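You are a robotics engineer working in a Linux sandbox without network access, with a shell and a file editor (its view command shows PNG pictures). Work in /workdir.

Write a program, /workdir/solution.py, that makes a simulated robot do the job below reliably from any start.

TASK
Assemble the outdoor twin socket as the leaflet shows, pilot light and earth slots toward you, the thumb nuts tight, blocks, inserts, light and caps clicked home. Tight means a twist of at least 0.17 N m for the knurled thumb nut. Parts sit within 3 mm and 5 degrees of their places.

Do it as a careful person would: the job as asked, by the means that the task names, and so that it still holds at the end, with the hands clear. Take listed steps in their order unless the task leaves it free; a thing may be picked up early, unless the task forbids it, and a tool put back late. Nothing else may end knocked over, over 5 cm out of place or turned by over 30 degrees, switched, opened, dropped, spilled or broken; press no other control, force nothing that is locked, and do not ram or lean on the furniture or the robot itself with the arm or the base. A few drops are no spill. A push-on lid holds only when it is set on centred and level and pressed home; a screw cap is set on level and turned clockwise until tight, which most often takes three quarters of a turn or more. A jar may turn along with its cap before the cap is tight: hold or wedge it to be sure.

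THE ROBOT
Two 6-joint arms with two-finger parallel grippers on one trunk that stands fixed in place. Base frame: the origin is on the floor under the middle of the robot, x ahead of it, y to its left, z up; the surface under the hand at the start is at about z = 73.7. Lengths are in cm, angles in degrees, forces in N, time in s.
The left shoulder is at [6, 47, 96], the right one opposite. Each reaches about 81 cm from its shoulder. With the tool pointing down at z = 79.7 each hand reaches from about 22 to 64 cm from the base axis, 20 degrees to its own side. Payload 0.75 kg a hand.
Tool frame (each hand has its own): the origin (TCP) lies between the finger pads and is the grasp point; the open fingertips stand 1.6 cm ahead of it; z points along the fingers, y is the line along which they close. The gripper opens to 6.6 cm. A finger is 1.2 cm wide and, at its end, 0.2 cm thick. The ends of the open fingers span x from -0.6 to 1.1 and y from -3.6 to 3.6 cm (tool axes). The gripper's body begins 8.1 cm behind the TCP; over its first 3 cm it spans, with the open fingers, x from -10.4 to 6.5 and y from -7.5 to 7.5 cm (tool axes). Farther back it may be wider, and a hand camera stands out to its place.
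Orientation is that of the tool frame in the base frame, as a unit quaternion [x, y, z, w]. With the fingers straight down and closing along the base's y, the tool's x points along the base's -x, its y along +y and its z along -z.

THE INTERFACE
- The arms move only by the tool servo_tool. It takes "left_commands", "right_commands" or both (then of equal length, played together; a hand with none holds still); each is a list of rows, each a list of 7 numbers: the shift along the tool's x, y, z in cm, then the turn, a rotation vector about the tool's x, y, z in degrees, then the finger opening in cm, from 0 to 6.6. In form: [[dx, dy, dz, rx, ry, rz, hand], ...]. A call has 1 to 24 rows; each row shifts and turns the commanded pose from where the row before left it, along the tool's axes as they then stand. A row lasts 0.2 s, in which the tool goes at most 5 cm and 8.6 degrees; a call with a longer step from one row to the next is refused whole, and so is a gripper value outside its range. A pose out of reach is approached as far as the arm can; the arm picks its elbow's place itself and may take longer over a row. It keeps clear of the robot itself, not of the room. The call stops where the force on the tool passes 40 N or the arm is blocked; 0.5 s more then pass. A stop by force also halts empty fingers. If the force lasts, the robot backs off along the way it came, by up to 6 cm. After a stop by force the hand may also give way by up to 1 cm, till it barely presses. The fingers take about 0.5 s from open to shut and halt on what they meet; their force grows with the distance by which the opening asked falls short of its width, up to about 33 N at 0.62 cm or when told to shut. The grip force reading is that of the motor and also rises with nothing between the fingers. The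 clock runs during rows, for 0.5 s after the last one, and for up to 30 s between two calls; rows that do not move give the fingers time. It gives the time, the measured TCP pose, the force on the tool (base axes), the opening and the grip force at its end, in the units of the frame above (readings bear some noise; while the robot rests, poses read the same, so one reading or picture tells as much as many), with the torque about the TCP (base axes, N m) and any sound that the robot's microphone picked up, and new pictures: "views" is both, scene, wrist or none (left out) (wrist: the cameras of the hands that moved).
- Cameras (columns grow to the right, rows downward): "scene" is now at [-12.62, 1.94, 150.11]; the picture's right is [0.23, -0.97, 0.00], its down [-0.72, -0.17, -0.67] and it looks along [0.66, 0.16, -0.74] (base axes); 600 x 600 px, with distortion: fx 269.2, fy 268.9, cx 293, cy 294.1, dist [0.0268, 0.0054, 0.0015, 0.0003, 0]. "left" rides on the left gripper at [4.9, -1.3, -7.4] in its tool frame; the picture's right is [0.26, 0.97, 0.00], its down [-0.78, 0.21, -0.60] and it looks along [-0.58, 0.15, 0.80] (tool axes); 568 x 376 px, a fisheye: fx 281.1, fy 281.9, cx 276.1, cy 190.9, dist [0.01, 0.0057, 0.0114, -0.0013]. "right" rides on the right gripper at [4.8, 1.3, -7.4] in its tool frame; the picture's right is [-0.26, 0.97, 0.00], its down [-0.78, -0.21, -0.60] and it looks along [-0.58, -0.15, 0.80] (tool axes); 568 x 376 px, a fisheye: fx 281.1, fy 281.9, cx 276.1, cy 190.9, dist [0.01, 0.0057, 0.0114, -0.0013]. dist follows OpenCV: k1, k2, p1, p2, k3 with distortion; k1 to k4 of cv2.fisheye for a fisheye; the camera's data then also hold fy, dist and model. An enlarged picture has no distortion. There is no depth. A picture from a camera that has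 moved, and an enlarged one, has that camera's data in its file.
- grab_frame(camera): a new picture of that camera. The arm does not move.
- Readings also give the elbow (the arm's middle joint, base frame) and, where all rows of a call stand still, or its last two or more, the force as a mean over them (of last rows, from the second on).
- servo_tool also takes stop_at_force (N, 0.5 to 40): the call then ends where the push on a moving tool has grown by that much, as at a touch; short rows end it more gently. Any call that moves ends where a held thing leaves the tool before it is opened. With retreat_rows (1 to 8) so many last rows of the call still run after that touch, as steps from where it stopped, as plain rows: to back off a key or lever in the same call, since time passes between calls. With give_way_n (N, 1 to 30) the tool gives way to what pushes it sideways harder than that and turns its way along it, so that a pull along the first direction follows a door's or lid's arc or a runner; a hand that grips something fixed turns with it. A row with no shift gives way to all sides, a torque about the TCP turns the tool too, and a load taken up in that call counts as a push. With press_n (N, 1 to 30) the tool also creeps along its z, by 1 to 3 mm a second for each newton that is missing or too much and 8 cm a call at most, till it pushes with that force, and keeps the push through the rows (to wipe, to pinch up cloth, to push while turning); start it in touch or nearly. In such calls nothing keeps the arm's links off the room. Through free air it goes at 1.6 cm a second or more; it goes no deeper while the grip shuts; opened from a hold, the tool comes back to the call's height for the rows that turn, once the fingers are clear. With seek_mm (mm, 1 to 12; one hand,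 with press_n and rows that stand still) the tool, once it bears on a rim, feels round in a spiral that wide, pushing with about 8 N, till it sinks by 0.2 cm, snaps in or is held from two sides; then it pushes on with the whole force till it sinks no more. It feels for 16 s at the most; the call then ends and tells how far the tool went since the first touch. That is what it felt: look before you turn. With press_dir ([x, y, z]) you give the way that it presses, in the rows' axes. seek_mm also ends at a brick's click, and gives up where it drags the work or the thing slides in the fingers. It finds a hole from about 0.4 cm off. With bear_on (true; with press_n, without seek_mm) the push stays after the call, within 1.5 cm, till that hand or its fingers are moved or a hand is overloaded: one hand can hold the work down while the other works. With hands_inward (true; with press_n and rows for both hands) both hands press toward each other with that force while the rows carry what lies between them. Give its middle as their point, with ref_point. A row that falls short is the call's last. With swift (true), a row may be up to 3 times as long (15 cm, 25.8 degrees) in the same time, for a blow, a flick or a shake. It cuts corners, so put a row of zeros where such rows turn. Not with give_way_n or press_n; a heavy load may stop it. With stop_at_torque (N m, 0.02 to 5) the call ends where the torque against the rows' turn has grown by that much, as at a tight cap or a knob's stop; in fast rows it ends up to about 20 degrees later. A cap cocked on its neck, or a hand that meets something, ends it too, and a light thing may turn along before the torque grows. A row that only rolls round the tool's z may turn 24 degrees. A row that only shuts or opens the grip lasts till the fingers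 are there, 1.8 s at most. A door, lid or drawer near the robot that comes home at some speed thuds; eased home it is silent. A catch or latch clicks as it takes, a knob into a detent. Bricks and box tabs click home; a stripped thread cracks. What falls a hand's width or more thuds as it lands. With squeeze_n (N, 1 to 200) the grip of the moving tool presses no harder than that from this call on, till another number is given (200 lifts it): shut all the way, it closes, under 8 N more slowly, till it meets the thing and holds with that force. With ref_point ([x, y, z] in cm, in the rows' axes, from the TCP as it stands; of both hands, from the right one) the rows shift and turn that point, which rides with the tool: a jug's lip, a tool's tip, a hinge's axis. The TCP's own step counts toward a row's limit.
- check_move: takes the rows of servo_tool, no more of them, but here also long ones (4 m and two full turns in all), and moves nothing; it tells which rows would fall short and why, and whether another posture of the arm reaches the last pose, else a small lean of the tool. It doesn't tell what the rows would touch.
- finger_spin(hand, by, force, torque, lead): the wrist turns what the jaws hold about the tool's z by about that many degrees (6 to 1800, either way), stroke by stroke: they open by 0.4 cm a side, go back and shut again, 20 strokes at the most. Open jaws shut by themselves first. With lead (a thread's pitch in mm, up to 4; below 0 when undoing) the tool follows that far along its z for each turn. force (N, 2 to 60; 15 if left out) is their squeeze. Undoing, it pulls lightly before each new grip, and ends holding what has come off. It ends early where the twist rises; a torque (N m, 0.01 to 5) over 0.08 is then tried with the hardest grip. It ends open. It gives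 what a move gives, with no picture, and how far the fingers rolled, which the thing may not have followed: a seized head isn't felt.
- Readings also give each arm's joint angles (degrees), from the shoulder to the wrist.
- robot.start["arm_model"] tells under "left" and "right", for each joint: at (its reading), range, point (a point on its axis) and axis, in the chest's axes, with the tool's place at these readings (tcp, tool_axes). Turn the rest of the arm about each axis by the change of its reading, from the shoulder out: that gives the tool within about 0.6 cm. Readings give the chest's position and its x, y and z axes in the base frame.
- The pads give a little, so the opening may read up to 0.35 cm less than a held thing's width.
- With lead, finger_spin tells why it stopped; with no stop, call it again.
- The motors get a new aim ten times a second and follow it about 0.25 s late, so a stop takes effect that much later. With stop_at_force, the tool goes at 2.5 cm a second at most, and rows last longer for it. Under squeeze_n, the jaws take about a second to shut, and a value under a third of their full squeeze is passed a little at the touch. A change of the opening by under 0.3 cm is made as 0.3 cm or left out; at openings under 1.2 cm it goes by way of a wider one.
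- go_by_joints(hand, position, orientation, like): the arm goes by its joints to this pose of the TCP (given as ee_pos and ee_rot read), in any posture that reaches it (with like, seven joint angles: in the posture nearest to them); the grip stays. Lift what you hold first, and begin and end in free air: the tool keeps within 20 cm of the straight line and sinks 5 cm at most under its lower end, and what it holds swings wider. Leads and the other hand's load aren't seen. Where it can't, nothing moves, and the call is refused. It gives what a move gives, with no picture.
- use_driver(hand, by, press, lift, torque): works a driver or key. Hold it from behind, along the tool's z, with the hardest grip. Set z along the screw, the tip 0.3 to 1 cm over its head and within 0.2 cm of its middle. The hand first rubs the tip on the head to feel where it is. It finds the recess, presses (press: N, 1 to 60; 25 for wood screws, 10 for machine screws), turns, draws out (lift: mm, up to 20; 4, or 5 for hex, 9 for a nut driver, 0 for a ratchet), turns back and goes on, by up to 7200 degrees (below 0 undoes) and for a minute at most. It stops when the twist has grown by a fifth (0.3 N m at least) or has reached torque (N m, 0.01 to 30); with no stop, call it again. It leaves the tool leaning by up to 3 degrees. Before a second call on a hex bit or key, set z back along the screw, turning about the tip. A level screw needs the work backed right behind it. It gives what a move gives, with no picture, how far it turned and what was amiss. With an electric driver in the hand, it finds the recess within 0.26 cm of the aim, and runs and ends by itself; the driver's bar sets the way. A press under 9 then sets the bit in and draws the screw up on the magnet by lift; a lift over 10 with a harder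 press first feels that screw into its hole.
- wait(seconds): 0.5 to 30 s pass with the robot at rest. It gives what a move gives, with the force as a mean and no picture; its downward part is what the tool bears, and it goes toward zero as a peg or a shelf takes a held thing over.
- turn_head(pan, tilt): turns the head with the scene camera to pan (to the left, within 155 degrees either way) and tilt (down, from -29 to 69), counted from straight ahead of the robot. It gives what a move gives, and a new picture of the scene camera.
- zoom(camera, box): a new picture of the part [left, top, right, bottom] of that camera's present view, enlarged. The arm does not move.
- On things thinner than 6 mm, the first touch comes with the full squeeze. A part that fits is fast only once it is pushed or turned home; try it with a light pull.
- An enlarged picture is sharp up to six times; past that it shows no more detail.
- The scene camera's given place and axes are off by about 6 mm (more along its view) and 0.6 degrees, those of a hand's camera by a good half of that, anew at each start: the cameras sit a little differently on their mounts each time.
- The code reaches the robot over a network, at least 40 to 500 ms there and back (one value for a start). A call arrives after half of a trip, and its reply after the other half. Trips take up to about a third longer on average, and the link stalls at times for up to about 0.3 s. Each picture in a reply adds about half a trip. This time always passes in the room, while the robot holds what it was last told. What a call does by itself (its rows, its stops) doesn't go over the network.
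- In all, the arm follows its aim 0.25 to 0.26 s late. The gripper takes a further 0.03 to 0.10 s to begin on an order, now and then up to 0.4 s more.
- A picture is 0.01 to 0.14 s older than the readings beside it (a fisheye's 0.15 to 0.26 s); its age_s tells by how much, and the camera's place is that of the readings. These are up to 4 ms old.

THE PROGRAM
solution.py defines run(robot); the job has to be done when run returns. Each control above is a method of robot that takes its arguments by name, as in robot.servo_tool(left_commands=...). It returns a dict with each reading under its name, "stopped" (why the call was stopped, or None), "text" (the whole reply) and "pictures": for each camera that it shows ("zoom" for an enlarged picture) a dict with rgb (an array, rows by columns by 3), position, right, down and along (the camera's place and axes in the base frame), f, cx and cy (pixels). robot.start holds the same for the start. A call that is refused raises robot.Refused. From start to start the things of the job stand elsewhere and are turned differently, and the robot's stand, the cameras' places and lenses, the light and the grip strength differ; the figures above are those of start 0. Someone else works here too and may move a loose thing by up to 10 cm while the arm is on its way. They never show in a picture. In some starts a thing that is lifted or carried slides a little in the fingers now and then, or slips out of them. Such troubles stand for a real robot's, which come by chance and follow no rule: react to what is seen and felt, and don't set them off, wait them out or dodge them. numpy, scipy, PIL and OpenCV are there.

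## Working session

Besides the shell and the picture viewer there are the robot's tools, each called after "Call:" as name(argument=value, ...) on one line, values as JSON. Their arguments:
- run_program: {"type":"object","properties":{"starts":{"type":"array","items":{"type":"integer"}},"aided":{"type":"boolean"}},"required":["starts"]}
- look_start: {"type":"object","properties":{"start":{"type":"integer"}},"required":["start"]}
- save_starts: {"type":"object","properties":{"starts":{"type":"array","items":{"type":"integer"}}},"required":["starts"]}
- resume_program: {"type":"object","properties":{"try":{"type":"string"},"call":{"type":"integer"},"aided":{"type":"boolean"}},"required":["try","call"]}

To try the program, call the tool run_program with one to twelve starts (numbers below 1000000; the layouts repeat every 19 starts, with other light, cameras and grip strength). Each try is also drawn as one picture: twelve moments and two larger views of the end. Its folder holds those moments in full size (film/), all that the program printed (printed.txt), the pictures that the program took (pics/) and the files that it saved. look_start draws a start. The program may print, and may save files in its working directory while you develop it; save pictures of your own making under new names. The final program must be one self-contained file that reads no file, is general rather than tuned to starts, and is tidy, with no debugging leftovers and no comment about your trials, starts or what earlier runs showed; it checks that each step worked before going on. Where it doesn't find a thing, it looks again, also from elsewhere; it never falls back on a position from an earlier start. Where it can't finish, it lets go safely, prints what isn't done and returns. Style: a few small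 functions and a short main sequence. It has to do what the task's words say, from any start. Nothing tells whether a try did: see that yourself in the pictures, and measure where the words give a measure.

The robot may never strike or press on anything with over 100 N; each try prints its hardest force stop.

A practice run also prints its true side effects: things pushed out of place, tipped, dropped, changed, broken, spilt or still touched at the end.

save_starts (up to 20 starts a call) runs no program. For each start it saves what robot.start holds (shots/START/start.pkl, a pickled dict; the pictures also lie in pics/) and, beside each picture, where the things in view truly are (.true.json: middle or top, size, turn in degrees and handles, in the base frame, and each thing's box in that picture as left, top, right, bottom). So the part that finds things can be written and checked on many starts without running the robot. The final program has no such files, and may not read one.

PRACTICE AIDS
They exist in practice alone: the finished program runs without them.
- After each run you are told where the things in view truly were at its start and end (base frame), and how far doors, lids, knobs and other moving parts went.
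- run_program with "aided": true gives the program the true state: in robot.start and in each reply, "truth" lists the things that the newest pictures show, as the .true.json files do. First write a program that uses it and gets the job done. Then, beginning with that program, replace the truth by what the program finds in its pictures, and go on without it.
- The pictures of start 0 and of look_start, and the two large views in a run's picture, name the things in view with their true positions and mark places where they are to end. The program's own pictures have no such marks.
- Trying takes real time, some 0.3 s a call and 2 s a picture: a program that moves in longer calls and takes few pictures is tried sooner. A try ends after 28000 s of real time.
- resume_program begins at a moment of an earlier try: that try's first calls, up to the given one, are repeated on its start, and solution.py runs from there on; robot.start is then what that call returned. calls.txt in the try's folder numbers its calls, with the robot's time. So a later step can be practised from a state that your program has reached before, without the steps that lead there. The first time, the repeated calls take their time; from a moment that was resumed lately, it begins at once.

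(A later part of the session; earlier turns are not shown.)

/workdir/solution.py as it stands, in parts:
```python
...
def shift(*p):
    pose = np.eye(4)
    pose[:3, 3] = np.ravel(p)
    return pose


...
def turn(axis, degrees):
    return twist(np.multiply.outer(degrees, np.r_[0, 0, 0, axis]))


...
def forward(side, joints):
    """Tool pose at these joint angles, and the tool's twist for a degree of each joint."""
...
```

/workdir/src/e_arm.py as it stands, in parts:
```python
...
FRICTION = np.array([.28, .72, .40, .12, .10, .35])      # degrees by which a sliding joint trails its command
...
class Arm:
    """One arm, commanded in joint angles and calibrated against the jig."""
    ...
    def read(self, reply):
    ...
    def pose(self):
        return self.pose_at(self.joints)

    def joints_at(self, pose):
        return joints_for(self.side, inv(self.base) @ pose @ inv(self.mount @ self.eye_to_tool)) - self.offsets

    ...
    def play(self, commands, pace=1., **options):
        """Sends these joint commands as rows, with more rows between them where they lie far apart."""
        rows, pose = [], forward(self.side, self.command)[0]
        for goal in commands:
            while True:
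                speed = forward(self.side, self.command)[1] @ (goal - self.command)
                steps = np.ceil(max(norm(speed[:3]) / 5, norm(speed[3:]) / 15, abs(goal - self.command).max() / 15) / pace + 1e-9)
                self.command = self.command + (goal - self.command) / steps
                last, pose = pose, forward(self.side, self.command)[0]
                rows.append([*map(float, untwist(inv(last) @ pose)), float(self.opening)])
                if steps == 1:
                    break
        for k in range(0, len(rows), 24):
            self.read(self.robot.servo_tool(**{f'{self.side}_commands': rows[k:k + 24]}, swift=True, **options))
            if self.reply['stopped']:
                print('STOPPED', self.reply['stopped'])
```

View /tmp/m.png

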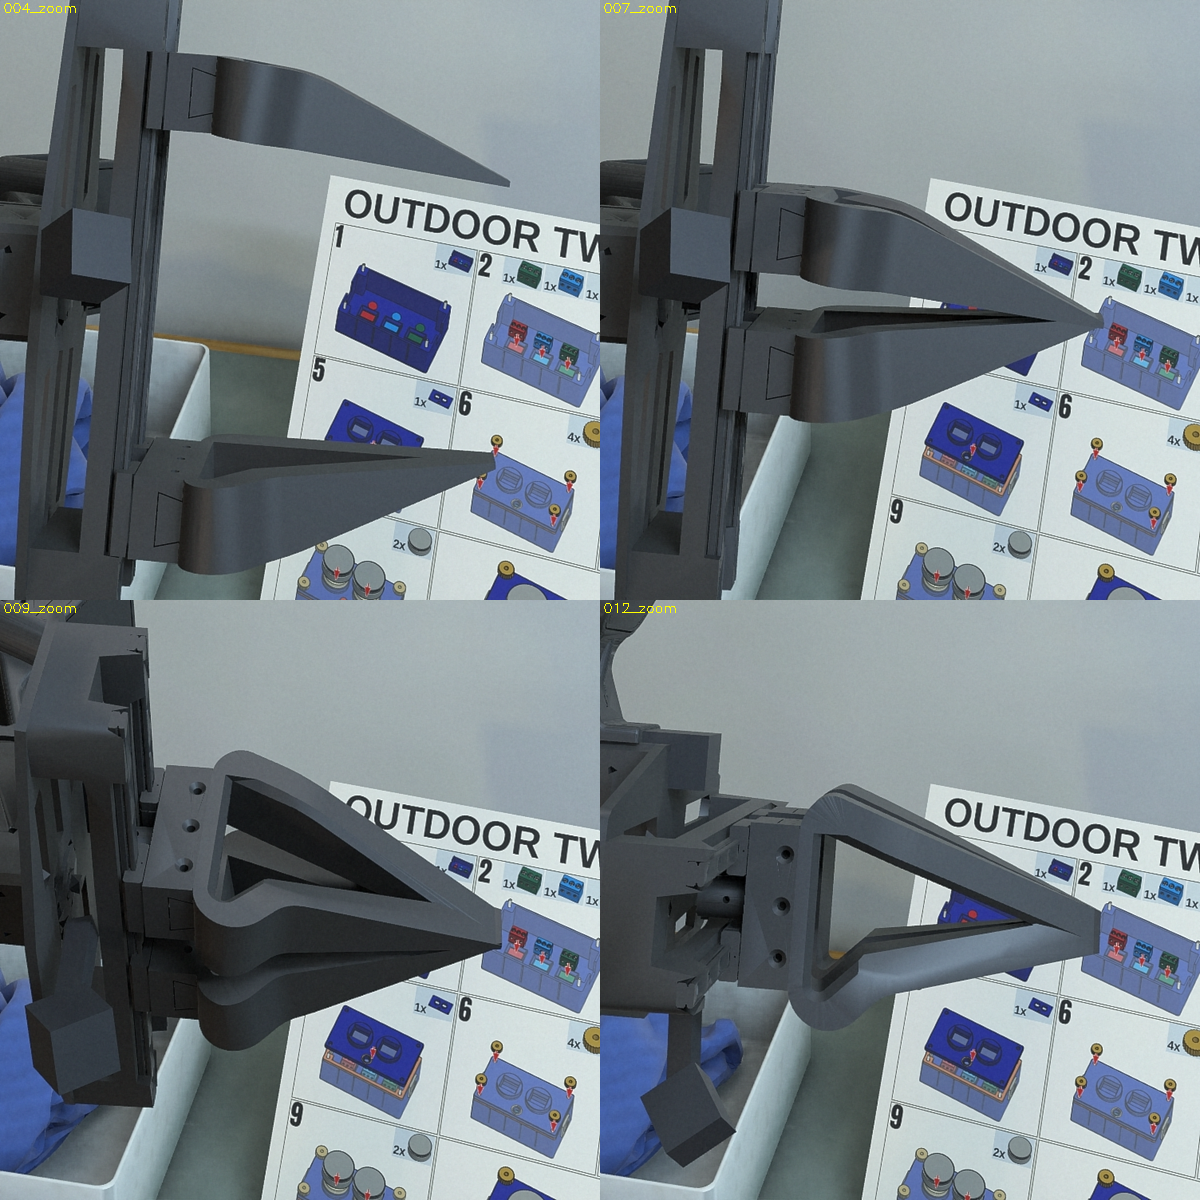

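```bash
cd /workdir; sed -i 's/rows\[k:k + 24\]}, swift=True, \*\*options))/rows[k:k + 24], "swift": True, **options}))/' src/e_arm.py; cat > dev/e6.py <<'E'
np.set_printoptions(precision=2,suppress=True,linewidth=200)
DOWN=turn(Y,180)
def run(robot):
    A=Arm(robot,'left',np.eye(4)); R=Arm(robot,'right',np.eye(4))
    R.play([R.joints_at(shift(25,-62,108)@DOWN)])
    T=shift(48,6,92)@turn(Z,-45)@turn(Y,-20)@DOWN; q=A.joints_at(T); print(q)
    def sh(tag): print('%-7s'%tag,A.joints-A.command,A.pose[:3,3]-T[:3,3],A.force,A.torque)
    A.play([q]*3); sh('go')
    b=q-(2*FRICTION+.5)
    for k in range(3): A.play([b,b,q,q,q]); sh('swift')
    for k in range(3): A.play([b,b,q,q,q],swift=False); sh('plain')
    A.read(robot.wait(seconds=2)); sh('wait')
    for k in range(3): A.play([b,b,*np.linspace(b,q,10),q,q],swift=False); sh('ramp')
    for k in range(3): A.play([b,b,*[q+(b-q)*.6**i for i in range(1,9)],q,q],swift=False); sh('exp')
    for k in range(3): A.play([q+(-1)**i*a*(FRICTION+.1) for i,a in enumerate(np.linspace(4,0,16))]+[q],swift=False); sh('dith')
    rng=np.random.default_rng(0)
    for k in range(4):
        c=q+rng.normal(size=6)*.15; A.play([c+(-1)**i*a*(FRICTION+.1) for i,a in enumerate(np.linspace(4,0,16))]+[c],swift=False); sh('dith r')
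    for k in range(4):
        c=q+rng.normal(size=6)*.15; A.play([b,b,*[c+(b-c)*.6**i for i in range(1,9)],c,c],swift=False); sh('exp r')
    for sg in (1,-1):
      for k in range(14):
        A.play([A.command+sg*(.06 if sg>0 else .15)]*3,swift=False); print(sg,(A.command-c)[0].round(2),A.joints-c,A.reply.get('left_mean force'),A.torque)
    print('.'*1500)
E
cat src/*.py dev/e6.py > solution.py
```

```text
(no output)
```

Call:
run_program(starts=[3], aided=true)

```text
start 3: the program crashed; ended at 40 s after 16 calls; force stops 0; side effects: none; picture: runs/009_start3/film.png
truly, at the start (base frame, cm): orange gasket middle [41.8, 28.9, 77.3], turned -97.0 degrees; blue socket panel middle [56.7, 27.1, 78.0], turned -97.0 degrees; grey cable grommet middle [36.3, -7.8, 77.4], turned 116.0 degrees; grey cable grommet middle [59.4, 3.8, 77.4], turned -125.0 degrees; red terminal block middle [30.0, -23.5, 76.6], turned 37.0 degrees; blue terminal block middle [29.1, -14.6, 76.6], turned -65.0 degrees; green terminal block middle [33.4, -11.3, 77.0], turned -97.0 degrees; knurled thumb nut middle [51.5, -11.1, 76.5], turned -124.0 degrees; knurled thumb nut middle [35.7, -1.8, 76.5], turned 135.0 degrees; knurled thumb nut middle [45.7, -21.9, 76.5], turned -97.0 degrees; knurled thumb nut middle [40.1, -27.5, 76.5], turned 152.0 degrees; cream socket insert middle [44.2, -34.6, 76.7], turned -23.0 degrees; grey weather cap middle [58.7, -6.2, 77.1], turned -111.0 degrees; cream socket insert middle [56.8, -26.9, 77.5], turned 41.0 degrees; grey weather cap middle [37.5, 6.6, 77.1], turned 22.0 degrees; red pilot light middle [36.9, -19.8, 76.6], turned -116.0 degrees
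truly, at the end (base frame, cm): orange gasket middle [41.8, 28.9, 77.3], turned -97.0 degrees; blue socket panel middle [56.7, 27.1, 78.0], turned -97.0 degrees; grey cable grommet middle [36.3, -7.8, 77.4], turned 116.0 degrees; grey cable grommet middle [59.4, 3.8, 77.4], turned -125.0 degrees; red terminal block middle [30.0, -23.5, 76.6], turned 37.0 degrees; blue terminal block middle [29.1, -14.6, 76.6], turned -65.0 degrees; green terminal block middle [33.4, -11.3, 77.0], turned -97.0 degrees; knurled thumb nut middle [51.5, -11.1, 76.5], turned -124.0 degrees; knurled thumb nut middle [35.7, -1.8, 76.5], turned 135.0 degrees; knurled thumb nut middle [45.7, -21.9, 76.5], turned -97.0 degrees; knurled thumb nut middle [40.1, -27.5, 76.5], turned 152.0 degrees; cream socket insert middle [44.2, -34.6, 76.7], turned -23.0 degrees; grey weather cap middle [58.7, -6.2, 77.1], turned -111.0 degrees; cream socket insert middle [56.8, -26.9, 77.5], turned 41.0 degrees; grey weather cap middle [37.5, 6.6, 77.1], turned 22.0 degrees; red pilot light middle [36.9, -19.8, 76.6], turned -116.0 degrees
.46  -0.31  58.49   0.9 ]
go      [ 0.42 -0.08  0.63  0.01  0.02 -0.2 ] [ 0.1   0.5  -0.32] [-3.8  4.5 -0.2] [0.   0.1  0.02]
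swift   [-0.05  0.16 -0.96  0.12  0.11 -0.1 ] [ 0.25 -0.26  0.43] [ 1.1 -0.6  1.2] [0.03 0.07 0.07]
swift   [-0.2  -0.01 -0.42 -0.09 -0.17 -0.2 ] [ 0.01 -0.33  0.3 ] [ 1.  -0.4  1.1] [-0.05  0.02  0.06]
swift   [-0.07 -0.21 -0.31 -0.08  0.04 -0.1 ] [ 0.03 -0.16  0.41] [ 0.  -0.3  0.5] [-0.05  0.    0.03]
plain   [-0.2  -0.25 -0.45  0.01  0.22 -0.2 ] [-0.05 -0.24  0.51] [ 0.9 -0.5  1.4] [-0.06  0.01  0.02]
plain   [-0.05 -0.22 -0.45 -0.28 -0.09 -0.1 ] [ 0.08 -0.26  0.52] [-0.2 -0.9  1.7] [-0.02  0.05  0.  ]
plain   [-0.2  -0.3  -0.45 -0.09 -0.   -0.1 ] [-0.01 -0.32  0.59] [ 0.2 -0.8  1.3] [-0.03 -0.01  0.03]
wait    [-0.2  -0.3  -0.45 -0.09 -0.   -0.1 ] [-0.01 -0.32  0.59] [ 0.7 -1.6  2.3] [ 0.02 -0.02  0.04]
ramp    [-0.22 -0.34 -0.48 -0.17  0.19  0.  ] [-0.07 -0.31  0.63] [ 0.3 -0.1  1.2] [-0.04  0.04  0.04]
ramp    [-0.28 -0.16 -0.59 -0.09  0.39 -0.3 ] [-0.12 -0.32  0.49] [ 0.5 -1.2  0.8] [-0.01  0.    0.03]
ramp    [-0.27 -0.39 -0.19 -0.18  0.07 -0.2 ] [-0.17 -0.3   0.51] [ 0.6 -0.7  1.6] [-0.01  0.05  0.04]
exp     [-0.39 -0.63 -0.01  0.01 -0.14 -0.3 ] [-0.21 -0.35  0.67] [ 0.3 -1.1  1.1] [0.04 0.06 0.02]
exp     [-0.44 -0.47  0.22  0.12  0.4  -0.2 ] [-0.43 -0.16  0.3 ] [-3.2  3.  -0.2] [-0.04 -0.03  0.02]
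exp     [-0.4  -0.46 -0.15  0.21  0.22 -0.5 ] [-0.23 -0.26  0.54] [ 0.9 -1.6  0.8] [0.06 0.04 0.03]
Traceback (most recent call last):
  File "solution.py", line 470, in run
    for k in range(3): A.play([q+(-1)**i*a*(FRICTION+.1) for i,a in enumerate(np.linspace(4,0,16))]+[q],swift=False); sh('dith')
                       ~~~~~~^^^^^^^^^^^^^^^^^^^^^^^^^^^^^^^^^^^^^^^^^^^^^^^^^^^^^^^^^^^^^^^^^^^^^^^^^^^^^^^^^^^^^^^
  File "solution.py", line 453, in play
    self.read(self.robot.servo_tool(**{f'{self.side}_commands': rows[k:k + 24], "swift": True, **options}))
              ~~~~~~~~~~~~~~~~~~~~~^^^^^^^^^^^^^^^^^^^^^^^^^^^^^^^^^^^^^^^^^^^^^^^^^^^^^^^^^^^^^^^^^^^^^^^
Refused: row 3 steps farther than a row can; nothing moved
```

```bash
cd /workdir/runs/009_start3/; cut -c1-130 printed.txt | head -54
```

```text
[-44.22  36.05  65.46  -0.31  58.49   0.9 ]
go      [ 0.42 -0.08  0.63  0.01  0.02 -0.2 ] [ 0.1   0.5  -0.32] [-3.8  4.5 -0.2] [0.   0.1  0.02]
swift   [-0.05  0.16 -0.96  0.12  0.11 -0.1 ] [ 0.25 -0.26  0.43] [ 1.1 -0.6  1.2] [0.03 0.07 0.07]
swift   [-0.2  -0.01 -0.42 -0.09 -0.17 -0.2 ] [ 0.01 -0.33  0.3 ] [ 1.  -0.4  1.1] [-0.05  0.02  0.06]
swift   [-0.07 -0.21 -0.31 -0.08  0.04 -0.1 ] [ 0.03 -0.16  0.41] [ 0.  -0.3  0.5] [-0.05  0.    0.03]
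plain   [-0.2  -0.25 -0.45  0.01  0.22 -0.2 ] [-0.05 -0.24  0.51] [ 0.9 -0.5  1.4] [-0.06  0.01  0.02]
plain   [-0.05 -0.22 -0.45 -0.28 -0.09 -0.1 ] [ 0.08 -0.26  0.52] [-0.2 -0.9  1.7] [-0.02  0.05  0.  ]
plain   [-0.2  -0.3  -0.45 -0.09 -0.   -0.1 ] [-0.01 -0.32  0.59] [ 0.2 -0.8  1.3] [-0.03 -0.01  0.03]
wait    [-0.2  -0.3  -0.45 -0.09 -0.   -0.1 ] [-0.01 -0.32  0.59] [ 0.7 -1.6  2.3] [ 0.02 -0.02  0.04]
ramp    [-0.22 -0.34 -0.48 -0.17  0.19  0.  ] [-0.07 -0.31  0.63] [ 0.3 -0.1  1.2] [-0.04  0.04  0.04]
ramp    [-0.28 -0.16 -0.59 -0.09  0.39 -0.3 ] [-0.12 -0.32  0.49] [ 0.5 -1.2  0.8] [-0.01  0.    0.03]
ramp    [-0.27 -0.39 -0.19 -0.18  0.07 -0.2 ] [-0.17 -0.3   0.51] [ 0.6 -0.7  1.6] [-0.01  0.05  0.04]
exp     [-0.39 -0.63 -0.01  0.01 -0.14 -0.3 ] [-0.21 -0.35  0.67] [ 0.3 -1.1  1.1] [0.04 0.06 0.02]
exp     [-0.44 -0.47  0.22  0.12  0.4  -0.2 ] [-0.43 -0.16  0.3 ] [-3.2  3.  -0.2] [-0.04 -0.03  0.02]
exp     [-0.4  -0.46 -0.15  0.21  0.22 -0.5 ] [-0.23 -0.26  0.54] [ 0.9 -1.6  0.8] [0.06 0.04 0.03]
Traceback (most recent call last):
  File "solution.py", line 470, in run
    for k in range(3): A.play([q+(-1)**i*a*(FRICTION+.1) for i,a in enumerate(np.linspace(4,0,16))]+[q],swift=False); sh('dith')
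                       ~~~~~~^^^^^^^^^^^^^^^^^^^^^^^^^^^^^^^^^^^^^^^^^^^^^^^^^^^^^^^^^^^^^^^^^^^^^^^^^^^^^^^^^^^^^^^
  File "solution.py", line 453, in play
    self.read(self.robot.servo_tool(**{f'{self.side}_commands': rows[k:k + 24], "swift": True, **options}))
              ~~~~~~~~~~~~~~~~~~~~~^^^^^^^^^^^^^^^^^^^^^^^^^^^^^^^^^^^^^^^^^^^^^^^^^^^^^^^^^^^^^^^^^^^^^^^
Refused: row 3 steps farther than a row can; nothing moved
```

```bash
cd /workdir; cat > dev/e6.py <<'E'
np.set_printoptions(precision=2,suppress=True,linewidth=200)
DOWN=turn(Y,180)
def run(robot):
    A=Arm(robot,'left',np.eye(4)); R=Arm(robot,'right',np.eye(4))
    R.play([R.joints_at(shift(25,-62,108)@DOWN)])
    T=shift(48,6,92)@turn(Z,-45)@turn(Y,-20)@DOWN; q=A.joints_at(T); print(q)
    def sh(tag): print('%-5s'%tag,A.joints-A.command,A.pose[:3,3]-forward('left',A.command)[0][:3,3],A.force)
    A.play([q]*3); sh('go')
    for k in range(3): A.play([q+(-1)**i*a*(FRICTION+.1) for i,a in enumerate(np.linspace(4,0,16))]+[q]); sh('dith')
    for d in (.002,.02,.06):
        for k in range(3): A.play([q+d*(-1)**k]); sh(d)
    rng=np.random.default_rng(0)
    for k in range(3):
        c=q+rng.normal(size=6)*.15; A.play([c+(-1)**(i//2)*a*(FRICTION+.1) for i,a in enumerate(np.linspace(2.5,0,16))]+[c]); sh('d2 r')
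    for sg in (1,-1):
      for k in range(14):
        A.play([A.command+sg*(.15 if sg>0 else .25)*(FRICTION+.1)]); print((A.command-c),A.joints-c)
    print('\n'*1500)
E
cat src/*.py dev/e6.py > solution.py
```

```text
(no output)
```

Call:
run_program(starts=[3], aided=true)

```text
start 3: the program ran to its end; ended at 77 s after 48 calls; force stops 0; side effects: none; picture: runs/010_start3/film.png
truly, at the start (base frame, cm): orange gasket middle [41.8, 28.9, 77.3], turned -97.0 degrees; blue socket panel middle [56.7, 27.1, 78.0], turned -97.0 degrees; grey cable grommet middle [36.3, -7.8, 77.4], turned 116.0 degrees; grey cable grommet middle [59.4, 3.8, 77.4], turned -125.0 degrees; red terminal block middle [30.0, -23.5, 76.6], turned 37.0 degrees; blue terminal block middle [29.1, -14.6, 76.6], turned -65.0 degrees; green terminal block middle [33.4, -11.3, 77.0], turned -97.0 degrees; knurled thumb nut middle [51.5, -11.1, 76.5], turned -124.0 degrees; knurled thumb nut middle [35.7, -1.8, 76.5], turned 135.0 degrees; knurled thumb nut middle [45.7, -21.9, 76.5], turned -97.0 degrees; knurled thumb nut middle [40.1, -27.5, 76.5], turned 152.0 degrees; cream socket insert middle [44.2, -34.6, 76.7], turned -23.0 degrees; grey weather cap middle [58.7, -6.2, 77.1], turned -111.0 degrees; cream socket insert middle [56.8, -26.9, 77.5], turned 41.0 degrees; grey weather cap middle [37.5, 6.6, 77.1], turned 22.0 degrees; red pilot light middle [36.9, -19.8, 76.6], turned -116.0 degrees
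truly, at the end (base frame, cm): orange gasket middle [41.8, 28.9, 77.3], turned -97.0 degrees; blue socket panel middle [56.7, 27.1, 78.0], turned -97.0 degrees; grey cable grommet middle [36.3, -7.8, 77.4], turned 116.0 degrees; grey cable grommet middle [59.4, 3.8, 77.4], turned -125.0 degrees; red terminal block middle [30.0, -23.5, 76.6], turned 37.0 degrees; blue terminal block middle [29.1, -14.6, 76.6], turned -65.0 degrees; green terminal block middle [33.4, -11.3, 77.0], turned -97.0 degrees; knurled thumb nut middle [51.5, -11.1, 76.5], turned -124.0 degrees; knurled thumb nut middle [35.7, -1.8, 76.5], turned 135.0 degrees; knurled thumb nut middle [45.7, -21.9, 76.5], turned -97.0 degrees; knurled thumb nut middle [40.1, -27.5, 76.5], turned 152.0 degrees; cream socket insert middle [44.2, -34.6, 76.7], turned -23.0 degrees; grey weather cap middle [58.7, -6.2, 77.1], turned -111.0 degrees; cream socket insert middle [56.8, -26.9, 77.5], turned 41.0 degrees; grey weather cap middle [37.5, 6.6, 77.1], turned 22.0 degrees; red pilot light middle [36.9, -19.8, 76.6], turned -116.0 degrees
.94] [0.5  1.51 0.61 0.43 0.67 0.95]
[0.7  1.52 0.93 0.41 0.37 0.83] [0.5  1.5  0.62 0.43 0.88 0.95]
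[0.61 1.31 0.8  0.35 0.32 0.72] [0.5  1.52 0.58 0.43 0.34 0.95]
[0.51 1.11 0.68 0.3  0.27 0.61] [0.51 1.49 0.62 0.44 0.79 0.65]
[0.42 0.9  0.55 0.24 0.22 0.49] [0.5  1.53 0.59 0.43 0.34 0.65]
[0.32 0.7  0.43 0.19 0.17 0.38] [0.5  1.54 0.53 0.43 0.47 0.55]
[0.23 0.49 0.3  0.13 0.12 0.27] [0.48 1.5  0.25 0.23 0.63 0.55]
[0.13 0.29 0.18 0.08 0.07 0.16] [0.51 1.47 0.29 0.03 0.46 0.55]
[0.04 0.08 0.05 0.02 0.02 0.04] [0.42 1.23 0.1  0.04 0.25 0.25]
[-0.06 -0.12 -0.07 -0.03 -0.03 -0.07] [0.36 1.1  0.02 0.02 0.68 0.15]
[-0.15 -0.33 -0.2  -0.09 -0.08 -0.18] [ 0.27  1.11 -0.19  0.02  0.57 -0.05]
[-0.25 -0.53 -0.32 -0.14 -0.13 -0.29] [ 0.15  1.08 -0.55  0.02  0.71 -0.25]
[-0.34 -0.74 -0.45 -0.2  -0.18 -0.41] [ 0.12  0.94 -0.93 -0.19  0.92 -0.15]
[-0.44 -0.94 -0.57 -0.25 -0.23 -0.52] [-0.    0.53 -0.99 -0.27  0.46 -0.35]
[-0.53 -1.15 -0.7  -0.31 -0.28 -0.63] [-0.12 -0.04 -1.01 -0.37  0.07 -0.35]
```

```bash
cd /workdir/runs/010_start3/; cut -c1-130 printed.txt | head -46
```

```text
[-44.22  36.05  65.46  -0.31  58.49   0.9 ]
go    [ 0.42 -0.08  0.63  0.01  0.02 -0.2 ] [ 0.1   0.5  -0.32] [-3.8  4.5 -0.2]
dith  [ 0.01  0.63 -0.19  0.11  0.2   0.1 ] [ 0.01  0.05 -0.55] [ 2.5 -3.9 -0.3]
dith  [-0.11  0.77 -0.14  0.2   0.22 -0.2 ] [-0.09  0.01 -0.73] [-0.7  1.1  0.1]
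dith  [-0.19  0.36 -0.14  0.21  0.02 -0.3 ] [-0.07 -0.11 -0.28] [ 2.4 -2.2  0.4]
0.002 [-0.17  0.36 -0.15  0.12  0.01 -0.3 ] [-0.07 -0.12 -0.28] [-0.1 -0.8  0.8]
0.002 [-0.16  0.37 -0.15  0.12  0.02 -0.3 ] [-0.07 -0.12 -0.28] [ 0.  -0.6 -0.3]
0.002 [-0.17  0.36 -0.15  0.12  0.01 -0.3 ] [-0.07 -0.12 -0.28] [-0.2 -0.2 -0.5]
0.02  [-0.19  0.34 -0.17  0.1  -0.01 -0.32] [-0.08 -0.15 -0.24] [ 0.4 -1.1  0.7]
0.02  [-0.15  0.37 -0.11  0.14  0.15 -0.28] [-0.1  -0.06 -0.33] [-0.4  0.8 -0.6]
0.02  [-0.2   0.35 -0.18  0.09  0.18 -0.32] [-0.13 -0.12 -0.26] [-0.4  0.1 -0.5]
0.06  [-0.25  0.34 -0.22  0.25  0.14 -0.36] [-0.11 -0.15 -0.22] [-0.3 -0.8 -0.2]
0.06  [-0.13  0.44 -0.07  0.37  0.29 -0.24] [-0.09  0.05 -0.45] [-0.8 -0.3 -0.6]
0.06  [-0.23  0.32 -0.21  0.16  0.55 -0.26] [-0.21 -0.05 -0.26] [-2.6  1.8 -0.3]
d2 r  [-0.14  0.55 -0.26 -0.01 -0.1  -0.05] [-0.02 -0.18 -0.39] [ 2.8 -2.4  0.2]
d2 r  [-0.14  0.7  -0.01  0.31  0.47 -0.2 ] [-0.18  0.1  -0.76] [-1.6  1.8 -1.5]
d2 r  [-0.12  0.9  -0.79  0.23  0.87 -0.15] [-0.05 -0.03 -0.53] [ 1.4 -3.  -0.5]
[0.06 0.12 0.08 0.03 0.03 0.07] [-0.07  0.89 -0.56  0.14  0.3  -0.05]
[0.11 0.25 0.15 0.07 0.06 0.14] [-0.09  0.88 -0.41  0.14  0.87  0.05]
[0.17 0.37 0.23 0.1  0.09 0.2 ] [-0.    0.88 -0.44  0.03  0.54  0.15]
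[0.23 0.49 0.3  0.13 0.12 0.27] [ 0.04  0.9  -0.06  0.02  0.09  0.15]
[0.29 0.61 0.38 0.17 0.15 0.34] [ 0.08  0.88 -0.01  0.13  0.46  0.15]
[0.34 0.74 0.45 0.2  0.18 0.4 ] [0.09 0.91 0.03 0.13 0.38 0.15]
[0.4  0.86 0.53 0.23 0.21 0.47] [0.07 0.89 0.2  0.32 0.47 0.25]
[0.46 0.98 0.6  0.26 0.24 0.54] [0.07 0.89 0.27 0.32 0.35 0.25]
[0.51 1.11 0.68 0.3  0.27 0.61] [0.08 0.89 0.39 0.43 0.26 0.25]
[0.57 1.23 0.75 0.33 0.3  0.67] [0.45 0.9  0.39 0.22 0.66 0.75]
[0.63 1.35 0.83 0.36 0.33 0.74] [0.45 0.91 0.41 0.22 0.46 0.75]
[0.68 1.48 0.9  0.4  0.36 0.81] [0.5  0.94 0.6  0.23 0.35 0.95]
[0.74 1.6  0.98 0.43 0.39 0.88] [0.5  1.5  0.63 0.43 0.79 0.95]
[0.8  1.72 1.05 0.46 0.42 0.94] [0.5  1.51 0.61 0.43 0.67 0.95]
[0.7  1.52 0.93 0.41 0.37 0.83] [0.5  1.5  0.62 0.43 0.88 0.95]
[0.61 1.31 0.8  0.35 0.32 0.72] [0.5  1.52 0.58 0.43 0.34 0.95]
[0.51 1.11 0.68 0.3  0.27 0.61] [0.51 1.49 0.62 0.44 0.79 0.65]
[0.42 0.9  0.55 0.24 0.22 0.49] [0.5  1.53 0.59 0.43 0.34 0.65]
[0.32 0.7  0.43 0.19 0.17 0.38] [0.5  1.54 0.53 0.43 0.47 0.55]
[0.23 0.49 0.3  0.13 0.12 0.27] [0.48 1.5  0.25 0.23 0.63 0.55]
[0.13 0.29 0.18 0.08 0.07 0.16] [0.51 1.47 0.29 0.03 0.46 0.55]
[0.04 0.08 0.05 0.02 0.02 0.04] [0.42 1.23 0.1  0.04 0.25 0.25]
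[-0.06 -0.12 -0.07 -0.03 -0.03 -0.07] [0.36 1.1  0.02 0.02 0.68 0.15]
[-0.15 -0.33 -0.2  -0.09 -0.08 -0.18] [ 0.27  1.11 -0.19  0.02  0.57 -0.05]
[-0.25 -0.53 -0.32 -0.14 -0.13 -0.29] [ 0.15  1.08 -0.55  0.02  0.71 -0.25]
[-0.34 -0.74 -0.45 -0.2  -0.18 -0.41] [ 0.12  0.94 -0.93 -0.19  0.92 -0.15]
[-0.44 -0.94 -0.57 -0.25 -0.23 -0.52] [-0.    0.53 -0.99 -0.27  0.46 -0.35]
[-0.53 -1.15 -0.7  -0.31 -0.28 -0.63] [-0.12 -0.04 -1.01 -0.37  0.07 -0.35]
```

```bash
cd /workdir && ls && wc -l src/*.py dev/*.py && cat src/a_geom.py src/b_kin.py
```

```text
dev
pics
runs
shots
solution.py
src
start0
  148 src/a_geom.py
   31 src/b_kin.py
  139 src/c_view.py
   33 src/d_models.py
  104 src/e_arm.py
   20 dev/e1.py
   32 dev/e2.py
   10 dev/e3.py
   33 dev/e4.py
   69 dev/e5.py
   18 dev/e6.py
    3 dev/env.py
   77 dev/lib0.py
   17 dev/mont.py
   34 dev/tools.py
  768 total
import itertools
import os

os.environ.setdefault('OPENBLAS_NUM_THREADS', '1')

import cv2
import numpy as np
from scipy.spatial import ConvexHull
from scipy.spatial.transform import Rotation

cv2.setNumThreads(1)
norm, inv = np.linalg.norm, np.linalg.inv
X, Y, Z = np.eye(3)
SIGNS = (1, -1)


# ---------------------------------------------------------------- poses (4 x 4, cm)

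def shift(*p):
    pose = np.eye(4)
    pose[:3, 3] = np.ravel(p)
    return pose


def twist(v):
    """Pose(s) from a shift in cm and a rotation vector in degrees."""
    v = np.array(v, float)
    pose = np.zeros(v.shape[:-1] + (4, 4))
    pose[..., :3, :3] = Rotation.from_rotvec(v[..., 3:], degrees=True).as_matrix()
    pose[..., :3, 3], pose[..., 3, 3] = v[..., :3], 1
    return pose


def untwist(pose):
    return np.concatenate([pose[..., :3, 3], Rotation.from_matrix(pose[..., :3, :3]).as_rotvec(degrees=True)], -1)


def turn(axis, degrees):
    return twist(np.multiply.outer(degrees, np.r_[0, 0, 0, axis]))


def carry(pose, points):
    return np.asarray(points) @ np.swapaxes(pose[..., :3, :3], -1, -2) + pose[..., None, :3, 3]


def unit(v):
    return v / (norm(v, axis=-1, keepdims=True) + 1e-12)


def angle(a, b):
    return np.degrees(np.arccos(np.clip(np.sum(unit(a) * unit(b), -1), -1, 1)))


def adjoint(pose):
    """Maps a small twist of the frame `pose` to the same motion of its parent frame."""
    rot = pose[:3, :3]
    return np.block([[rot, np.radians(np.cross(pose[:3, 3], rot.T).T)], [0 * rot, rot]])


def doubt(sigmas, pose=np.eye(4)):
    """Covariance of a twist that has these deviations in the frame `pose`."""
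    root = adjoint(pose) * sigmas
    return root @ root.T


def ring(radius, z=0., centre=(0, 0), n=24):
    a = (np.arange(n) + .5) * 2 * np.pi / n
    return np.c_[centre[0] + radius * np.cos(a), centre[1] + radius * np.sin(a), np.full(n, z)]


def rect(half_x, half_y, z=0., centre=(0, 0)):
    return np.array([[centre[0] + a * half_x, centre[1] + b * half_y, z] for a, b in ((1, 1), (-1, 1), (-1, -1), (1, -1))])


# ---------------------------------------------------------------- shapes

class Shape:
    """Convex solids and the edges that a camera can see on them.

    An edge sample is a point, a tangent and a radius; with a radius it stands for a cylinder's outline."""

    def __init__(self, step):
        self.step, self.solids, self.corners = step, [], []
        self.edges = np.zeros((0, 7))

    def line(self, a, b, radius=0.):
        a, b = np.array(a, float), np.array(b, float)
        n = int(norm(b - a) / self.step + .987)
        points = a + np.outer((np.arange(n) + .5) / n, b - a)
        self.edges = np.r_[self.edges, np.c_[points, np.tile([*unit(b - a), radius], (n, 1))]]

    def loop(self, points):
        for a, b in zip(points, np.roll(points, 1, 0)):
            self.line(a, b)

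    def circle(self, radius, z, centre=(0, 0), pose=np.eye(4)):
        points = ring(radius, z, centre, max(8, int(6.283 * radius / self.step)))
        along = unit(np.cross(Z, points - [*centre, z])) @ pose[:3, :3].T
        self.edges = np.r_[self.edges, np.c_[carry(pose, points), along, np.zeros(len(points))]]

    def hull(self, *points):
        points = np.vstack(points)
        self.corners.append(points)
        self.solids.append(np.unique(ConvexHull(points).equations.round(5) + 0., axis=0))

    def brick(self, xs, ys, zs, edges=True):
        corners = np.array(list(itertools.product(xs, ys, zs)), float)
        self.hull(corners)
        for a, b in itertools.combinations(corners, 2):
            if edges and np.count_nonzero(a - b) == 1:
                self.line(a, b)

    def drum(self, radius, low, high, centre=(0, 0), rims=(0, 1)):
        self.hull(ring(radius, low, centre), ring(radius, high, centre))
        for rim in rims:
            self.circle(radius, (low, high)[rim], centre)
        for sign in SIGNS:
            self.line([*centre, low], [*centre, high], sign * radius)

    def distance(self, points):
        """How far the points lie outside the shape at least; below zero inside it."""
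        return np.min([(points @ planes[:, :3].T + planes[:, 3]).max(-1) for planes in self.solids], 0)

    def fuse(self):
        """Drops the edges where solids meet flush."""
        along = self.edges[:, None, 3:6]
        across = unit(np.cross(along, np.where(abs(along[..., 2:]) > .9, X, Z)))
        around = ring(.04, n=8)
        probes = self.edges[:, None, :3] + across * around[:, :1] + np.cross(along, across) * around[:, 1:2]
        self.edges = self.edges[((self.distance(probes) < 0).sum(1) % 4 > 0) | (self.edges[:, 6] != 0)]

    def outline(self, eye):
        """Edge points and tangents for an eye at this place."""
        points, along, radius = self.edges[:, :3], self.edges[:, 3:6], self.edges[:, 6:]
        side = np.cross(along, eye - points)
        lean = np.clip(abs(radius) / (norm(side, axis=1, keepdims=True) + 1e-9), 0, 1)
        side = unit(side)
        return points + radius * np.sqrt(1 - lean ** 2) * side + abs(radius) * lean * np.cross(side, along), along

    def hides(self, eye, points, grow=-.012):
        """Which of the points this shape covers, seen from the eye."""
        hidden = np.zeros(len(points), bool)
        for planes in self.solids:
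            outside = points @ planes[:, :3].T + planes[:, 3] - grow
            rate = (eye - points) @ planes[:, :3].T + 1e-12
            cut = -outside / rate
            hidden |= np.where(rate < 0, cut, 0).max(1).clip(0) < np.where(rate > 0, cut, 1).min(1).clip(None, 1)
        return hidden


# ---------------------------------------------------------------- the arms' geometry

SHOULDER = {'left': np.array([6., 47, 96]), 'right': np.array([6., -47, 96])}
UPPER_ARM, FOREARM, HAND, ELBOW_SET = 30.585, 30., 19.97, 11.227
JOINT_AXES = (Z, Y, Y, X, Y, X)
LINKS = (np.eye(4), turn(Y, ELBOW_SET) @ shift(UPPER_ARM * Z) @ turn(Y, -90 - ELBOW_SET), shift(FOREARM * X),
         np.eye(4), np.eye(4), shift(HAND * X) @ turn(Y, 90))


def forward(side, joints):
    """Tool pose at these joint angles, and the tool's twist for a degree of each joint."""
    pose, screws = shift(SHOULDER[side]), []
    for value, axis, link in zip(joints, JOINT_AXES, LINKS):
        screws.append(adjoint(pose)[:, 3:] @ axis)
        pose = pose @ turn(axis, value) @ link
    return pose, adjoint(inv(pose)) @ np.array(screws).T


def joints_for(side, pose):
    """Joint angles (elbow up, wrist not flipped) for one tool pose or many."""
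    wrist = pose[..., :3, 3] - HAND * pose[..., :3, 2] - SHOULDER[side]
    reach = norm(wrist, axis=-1)
    bend = np.arccos(np.clip((reach ** 2 - UPPER_ARM ** 2 - FOREARM ** 2) / (2 * UPPER_ARM * FOREARM), -1, 1))
    lean = np.arccos(wrist[..., 2] / reach) - np.arctan2(FOREARM * np.sin(bend), UPPER_ARM + FOREARM * np.cos(bend))
    waist, lean, bend = np.degrees([np.arctan2(wrist[..., 1], wrist[..., 0]), lean, bend])
    m = turn(Y, 90 - lean - bend) @ turn(Z, -waist) @ pose @ turn(Y, -90)
    hand = np.degrees([np.arctan2(m[..., 1, 0], -m[..., 2, 0]), np.arccos(m[..., 0, 0].clip(-1, 1)),
                       np.arctan2(m[..., 0, 1], m[..., 0, 2])])
    return np.stack([waist, lean - ELBOW_SET, bend + ELBOW_SET, *hand], -1)
```

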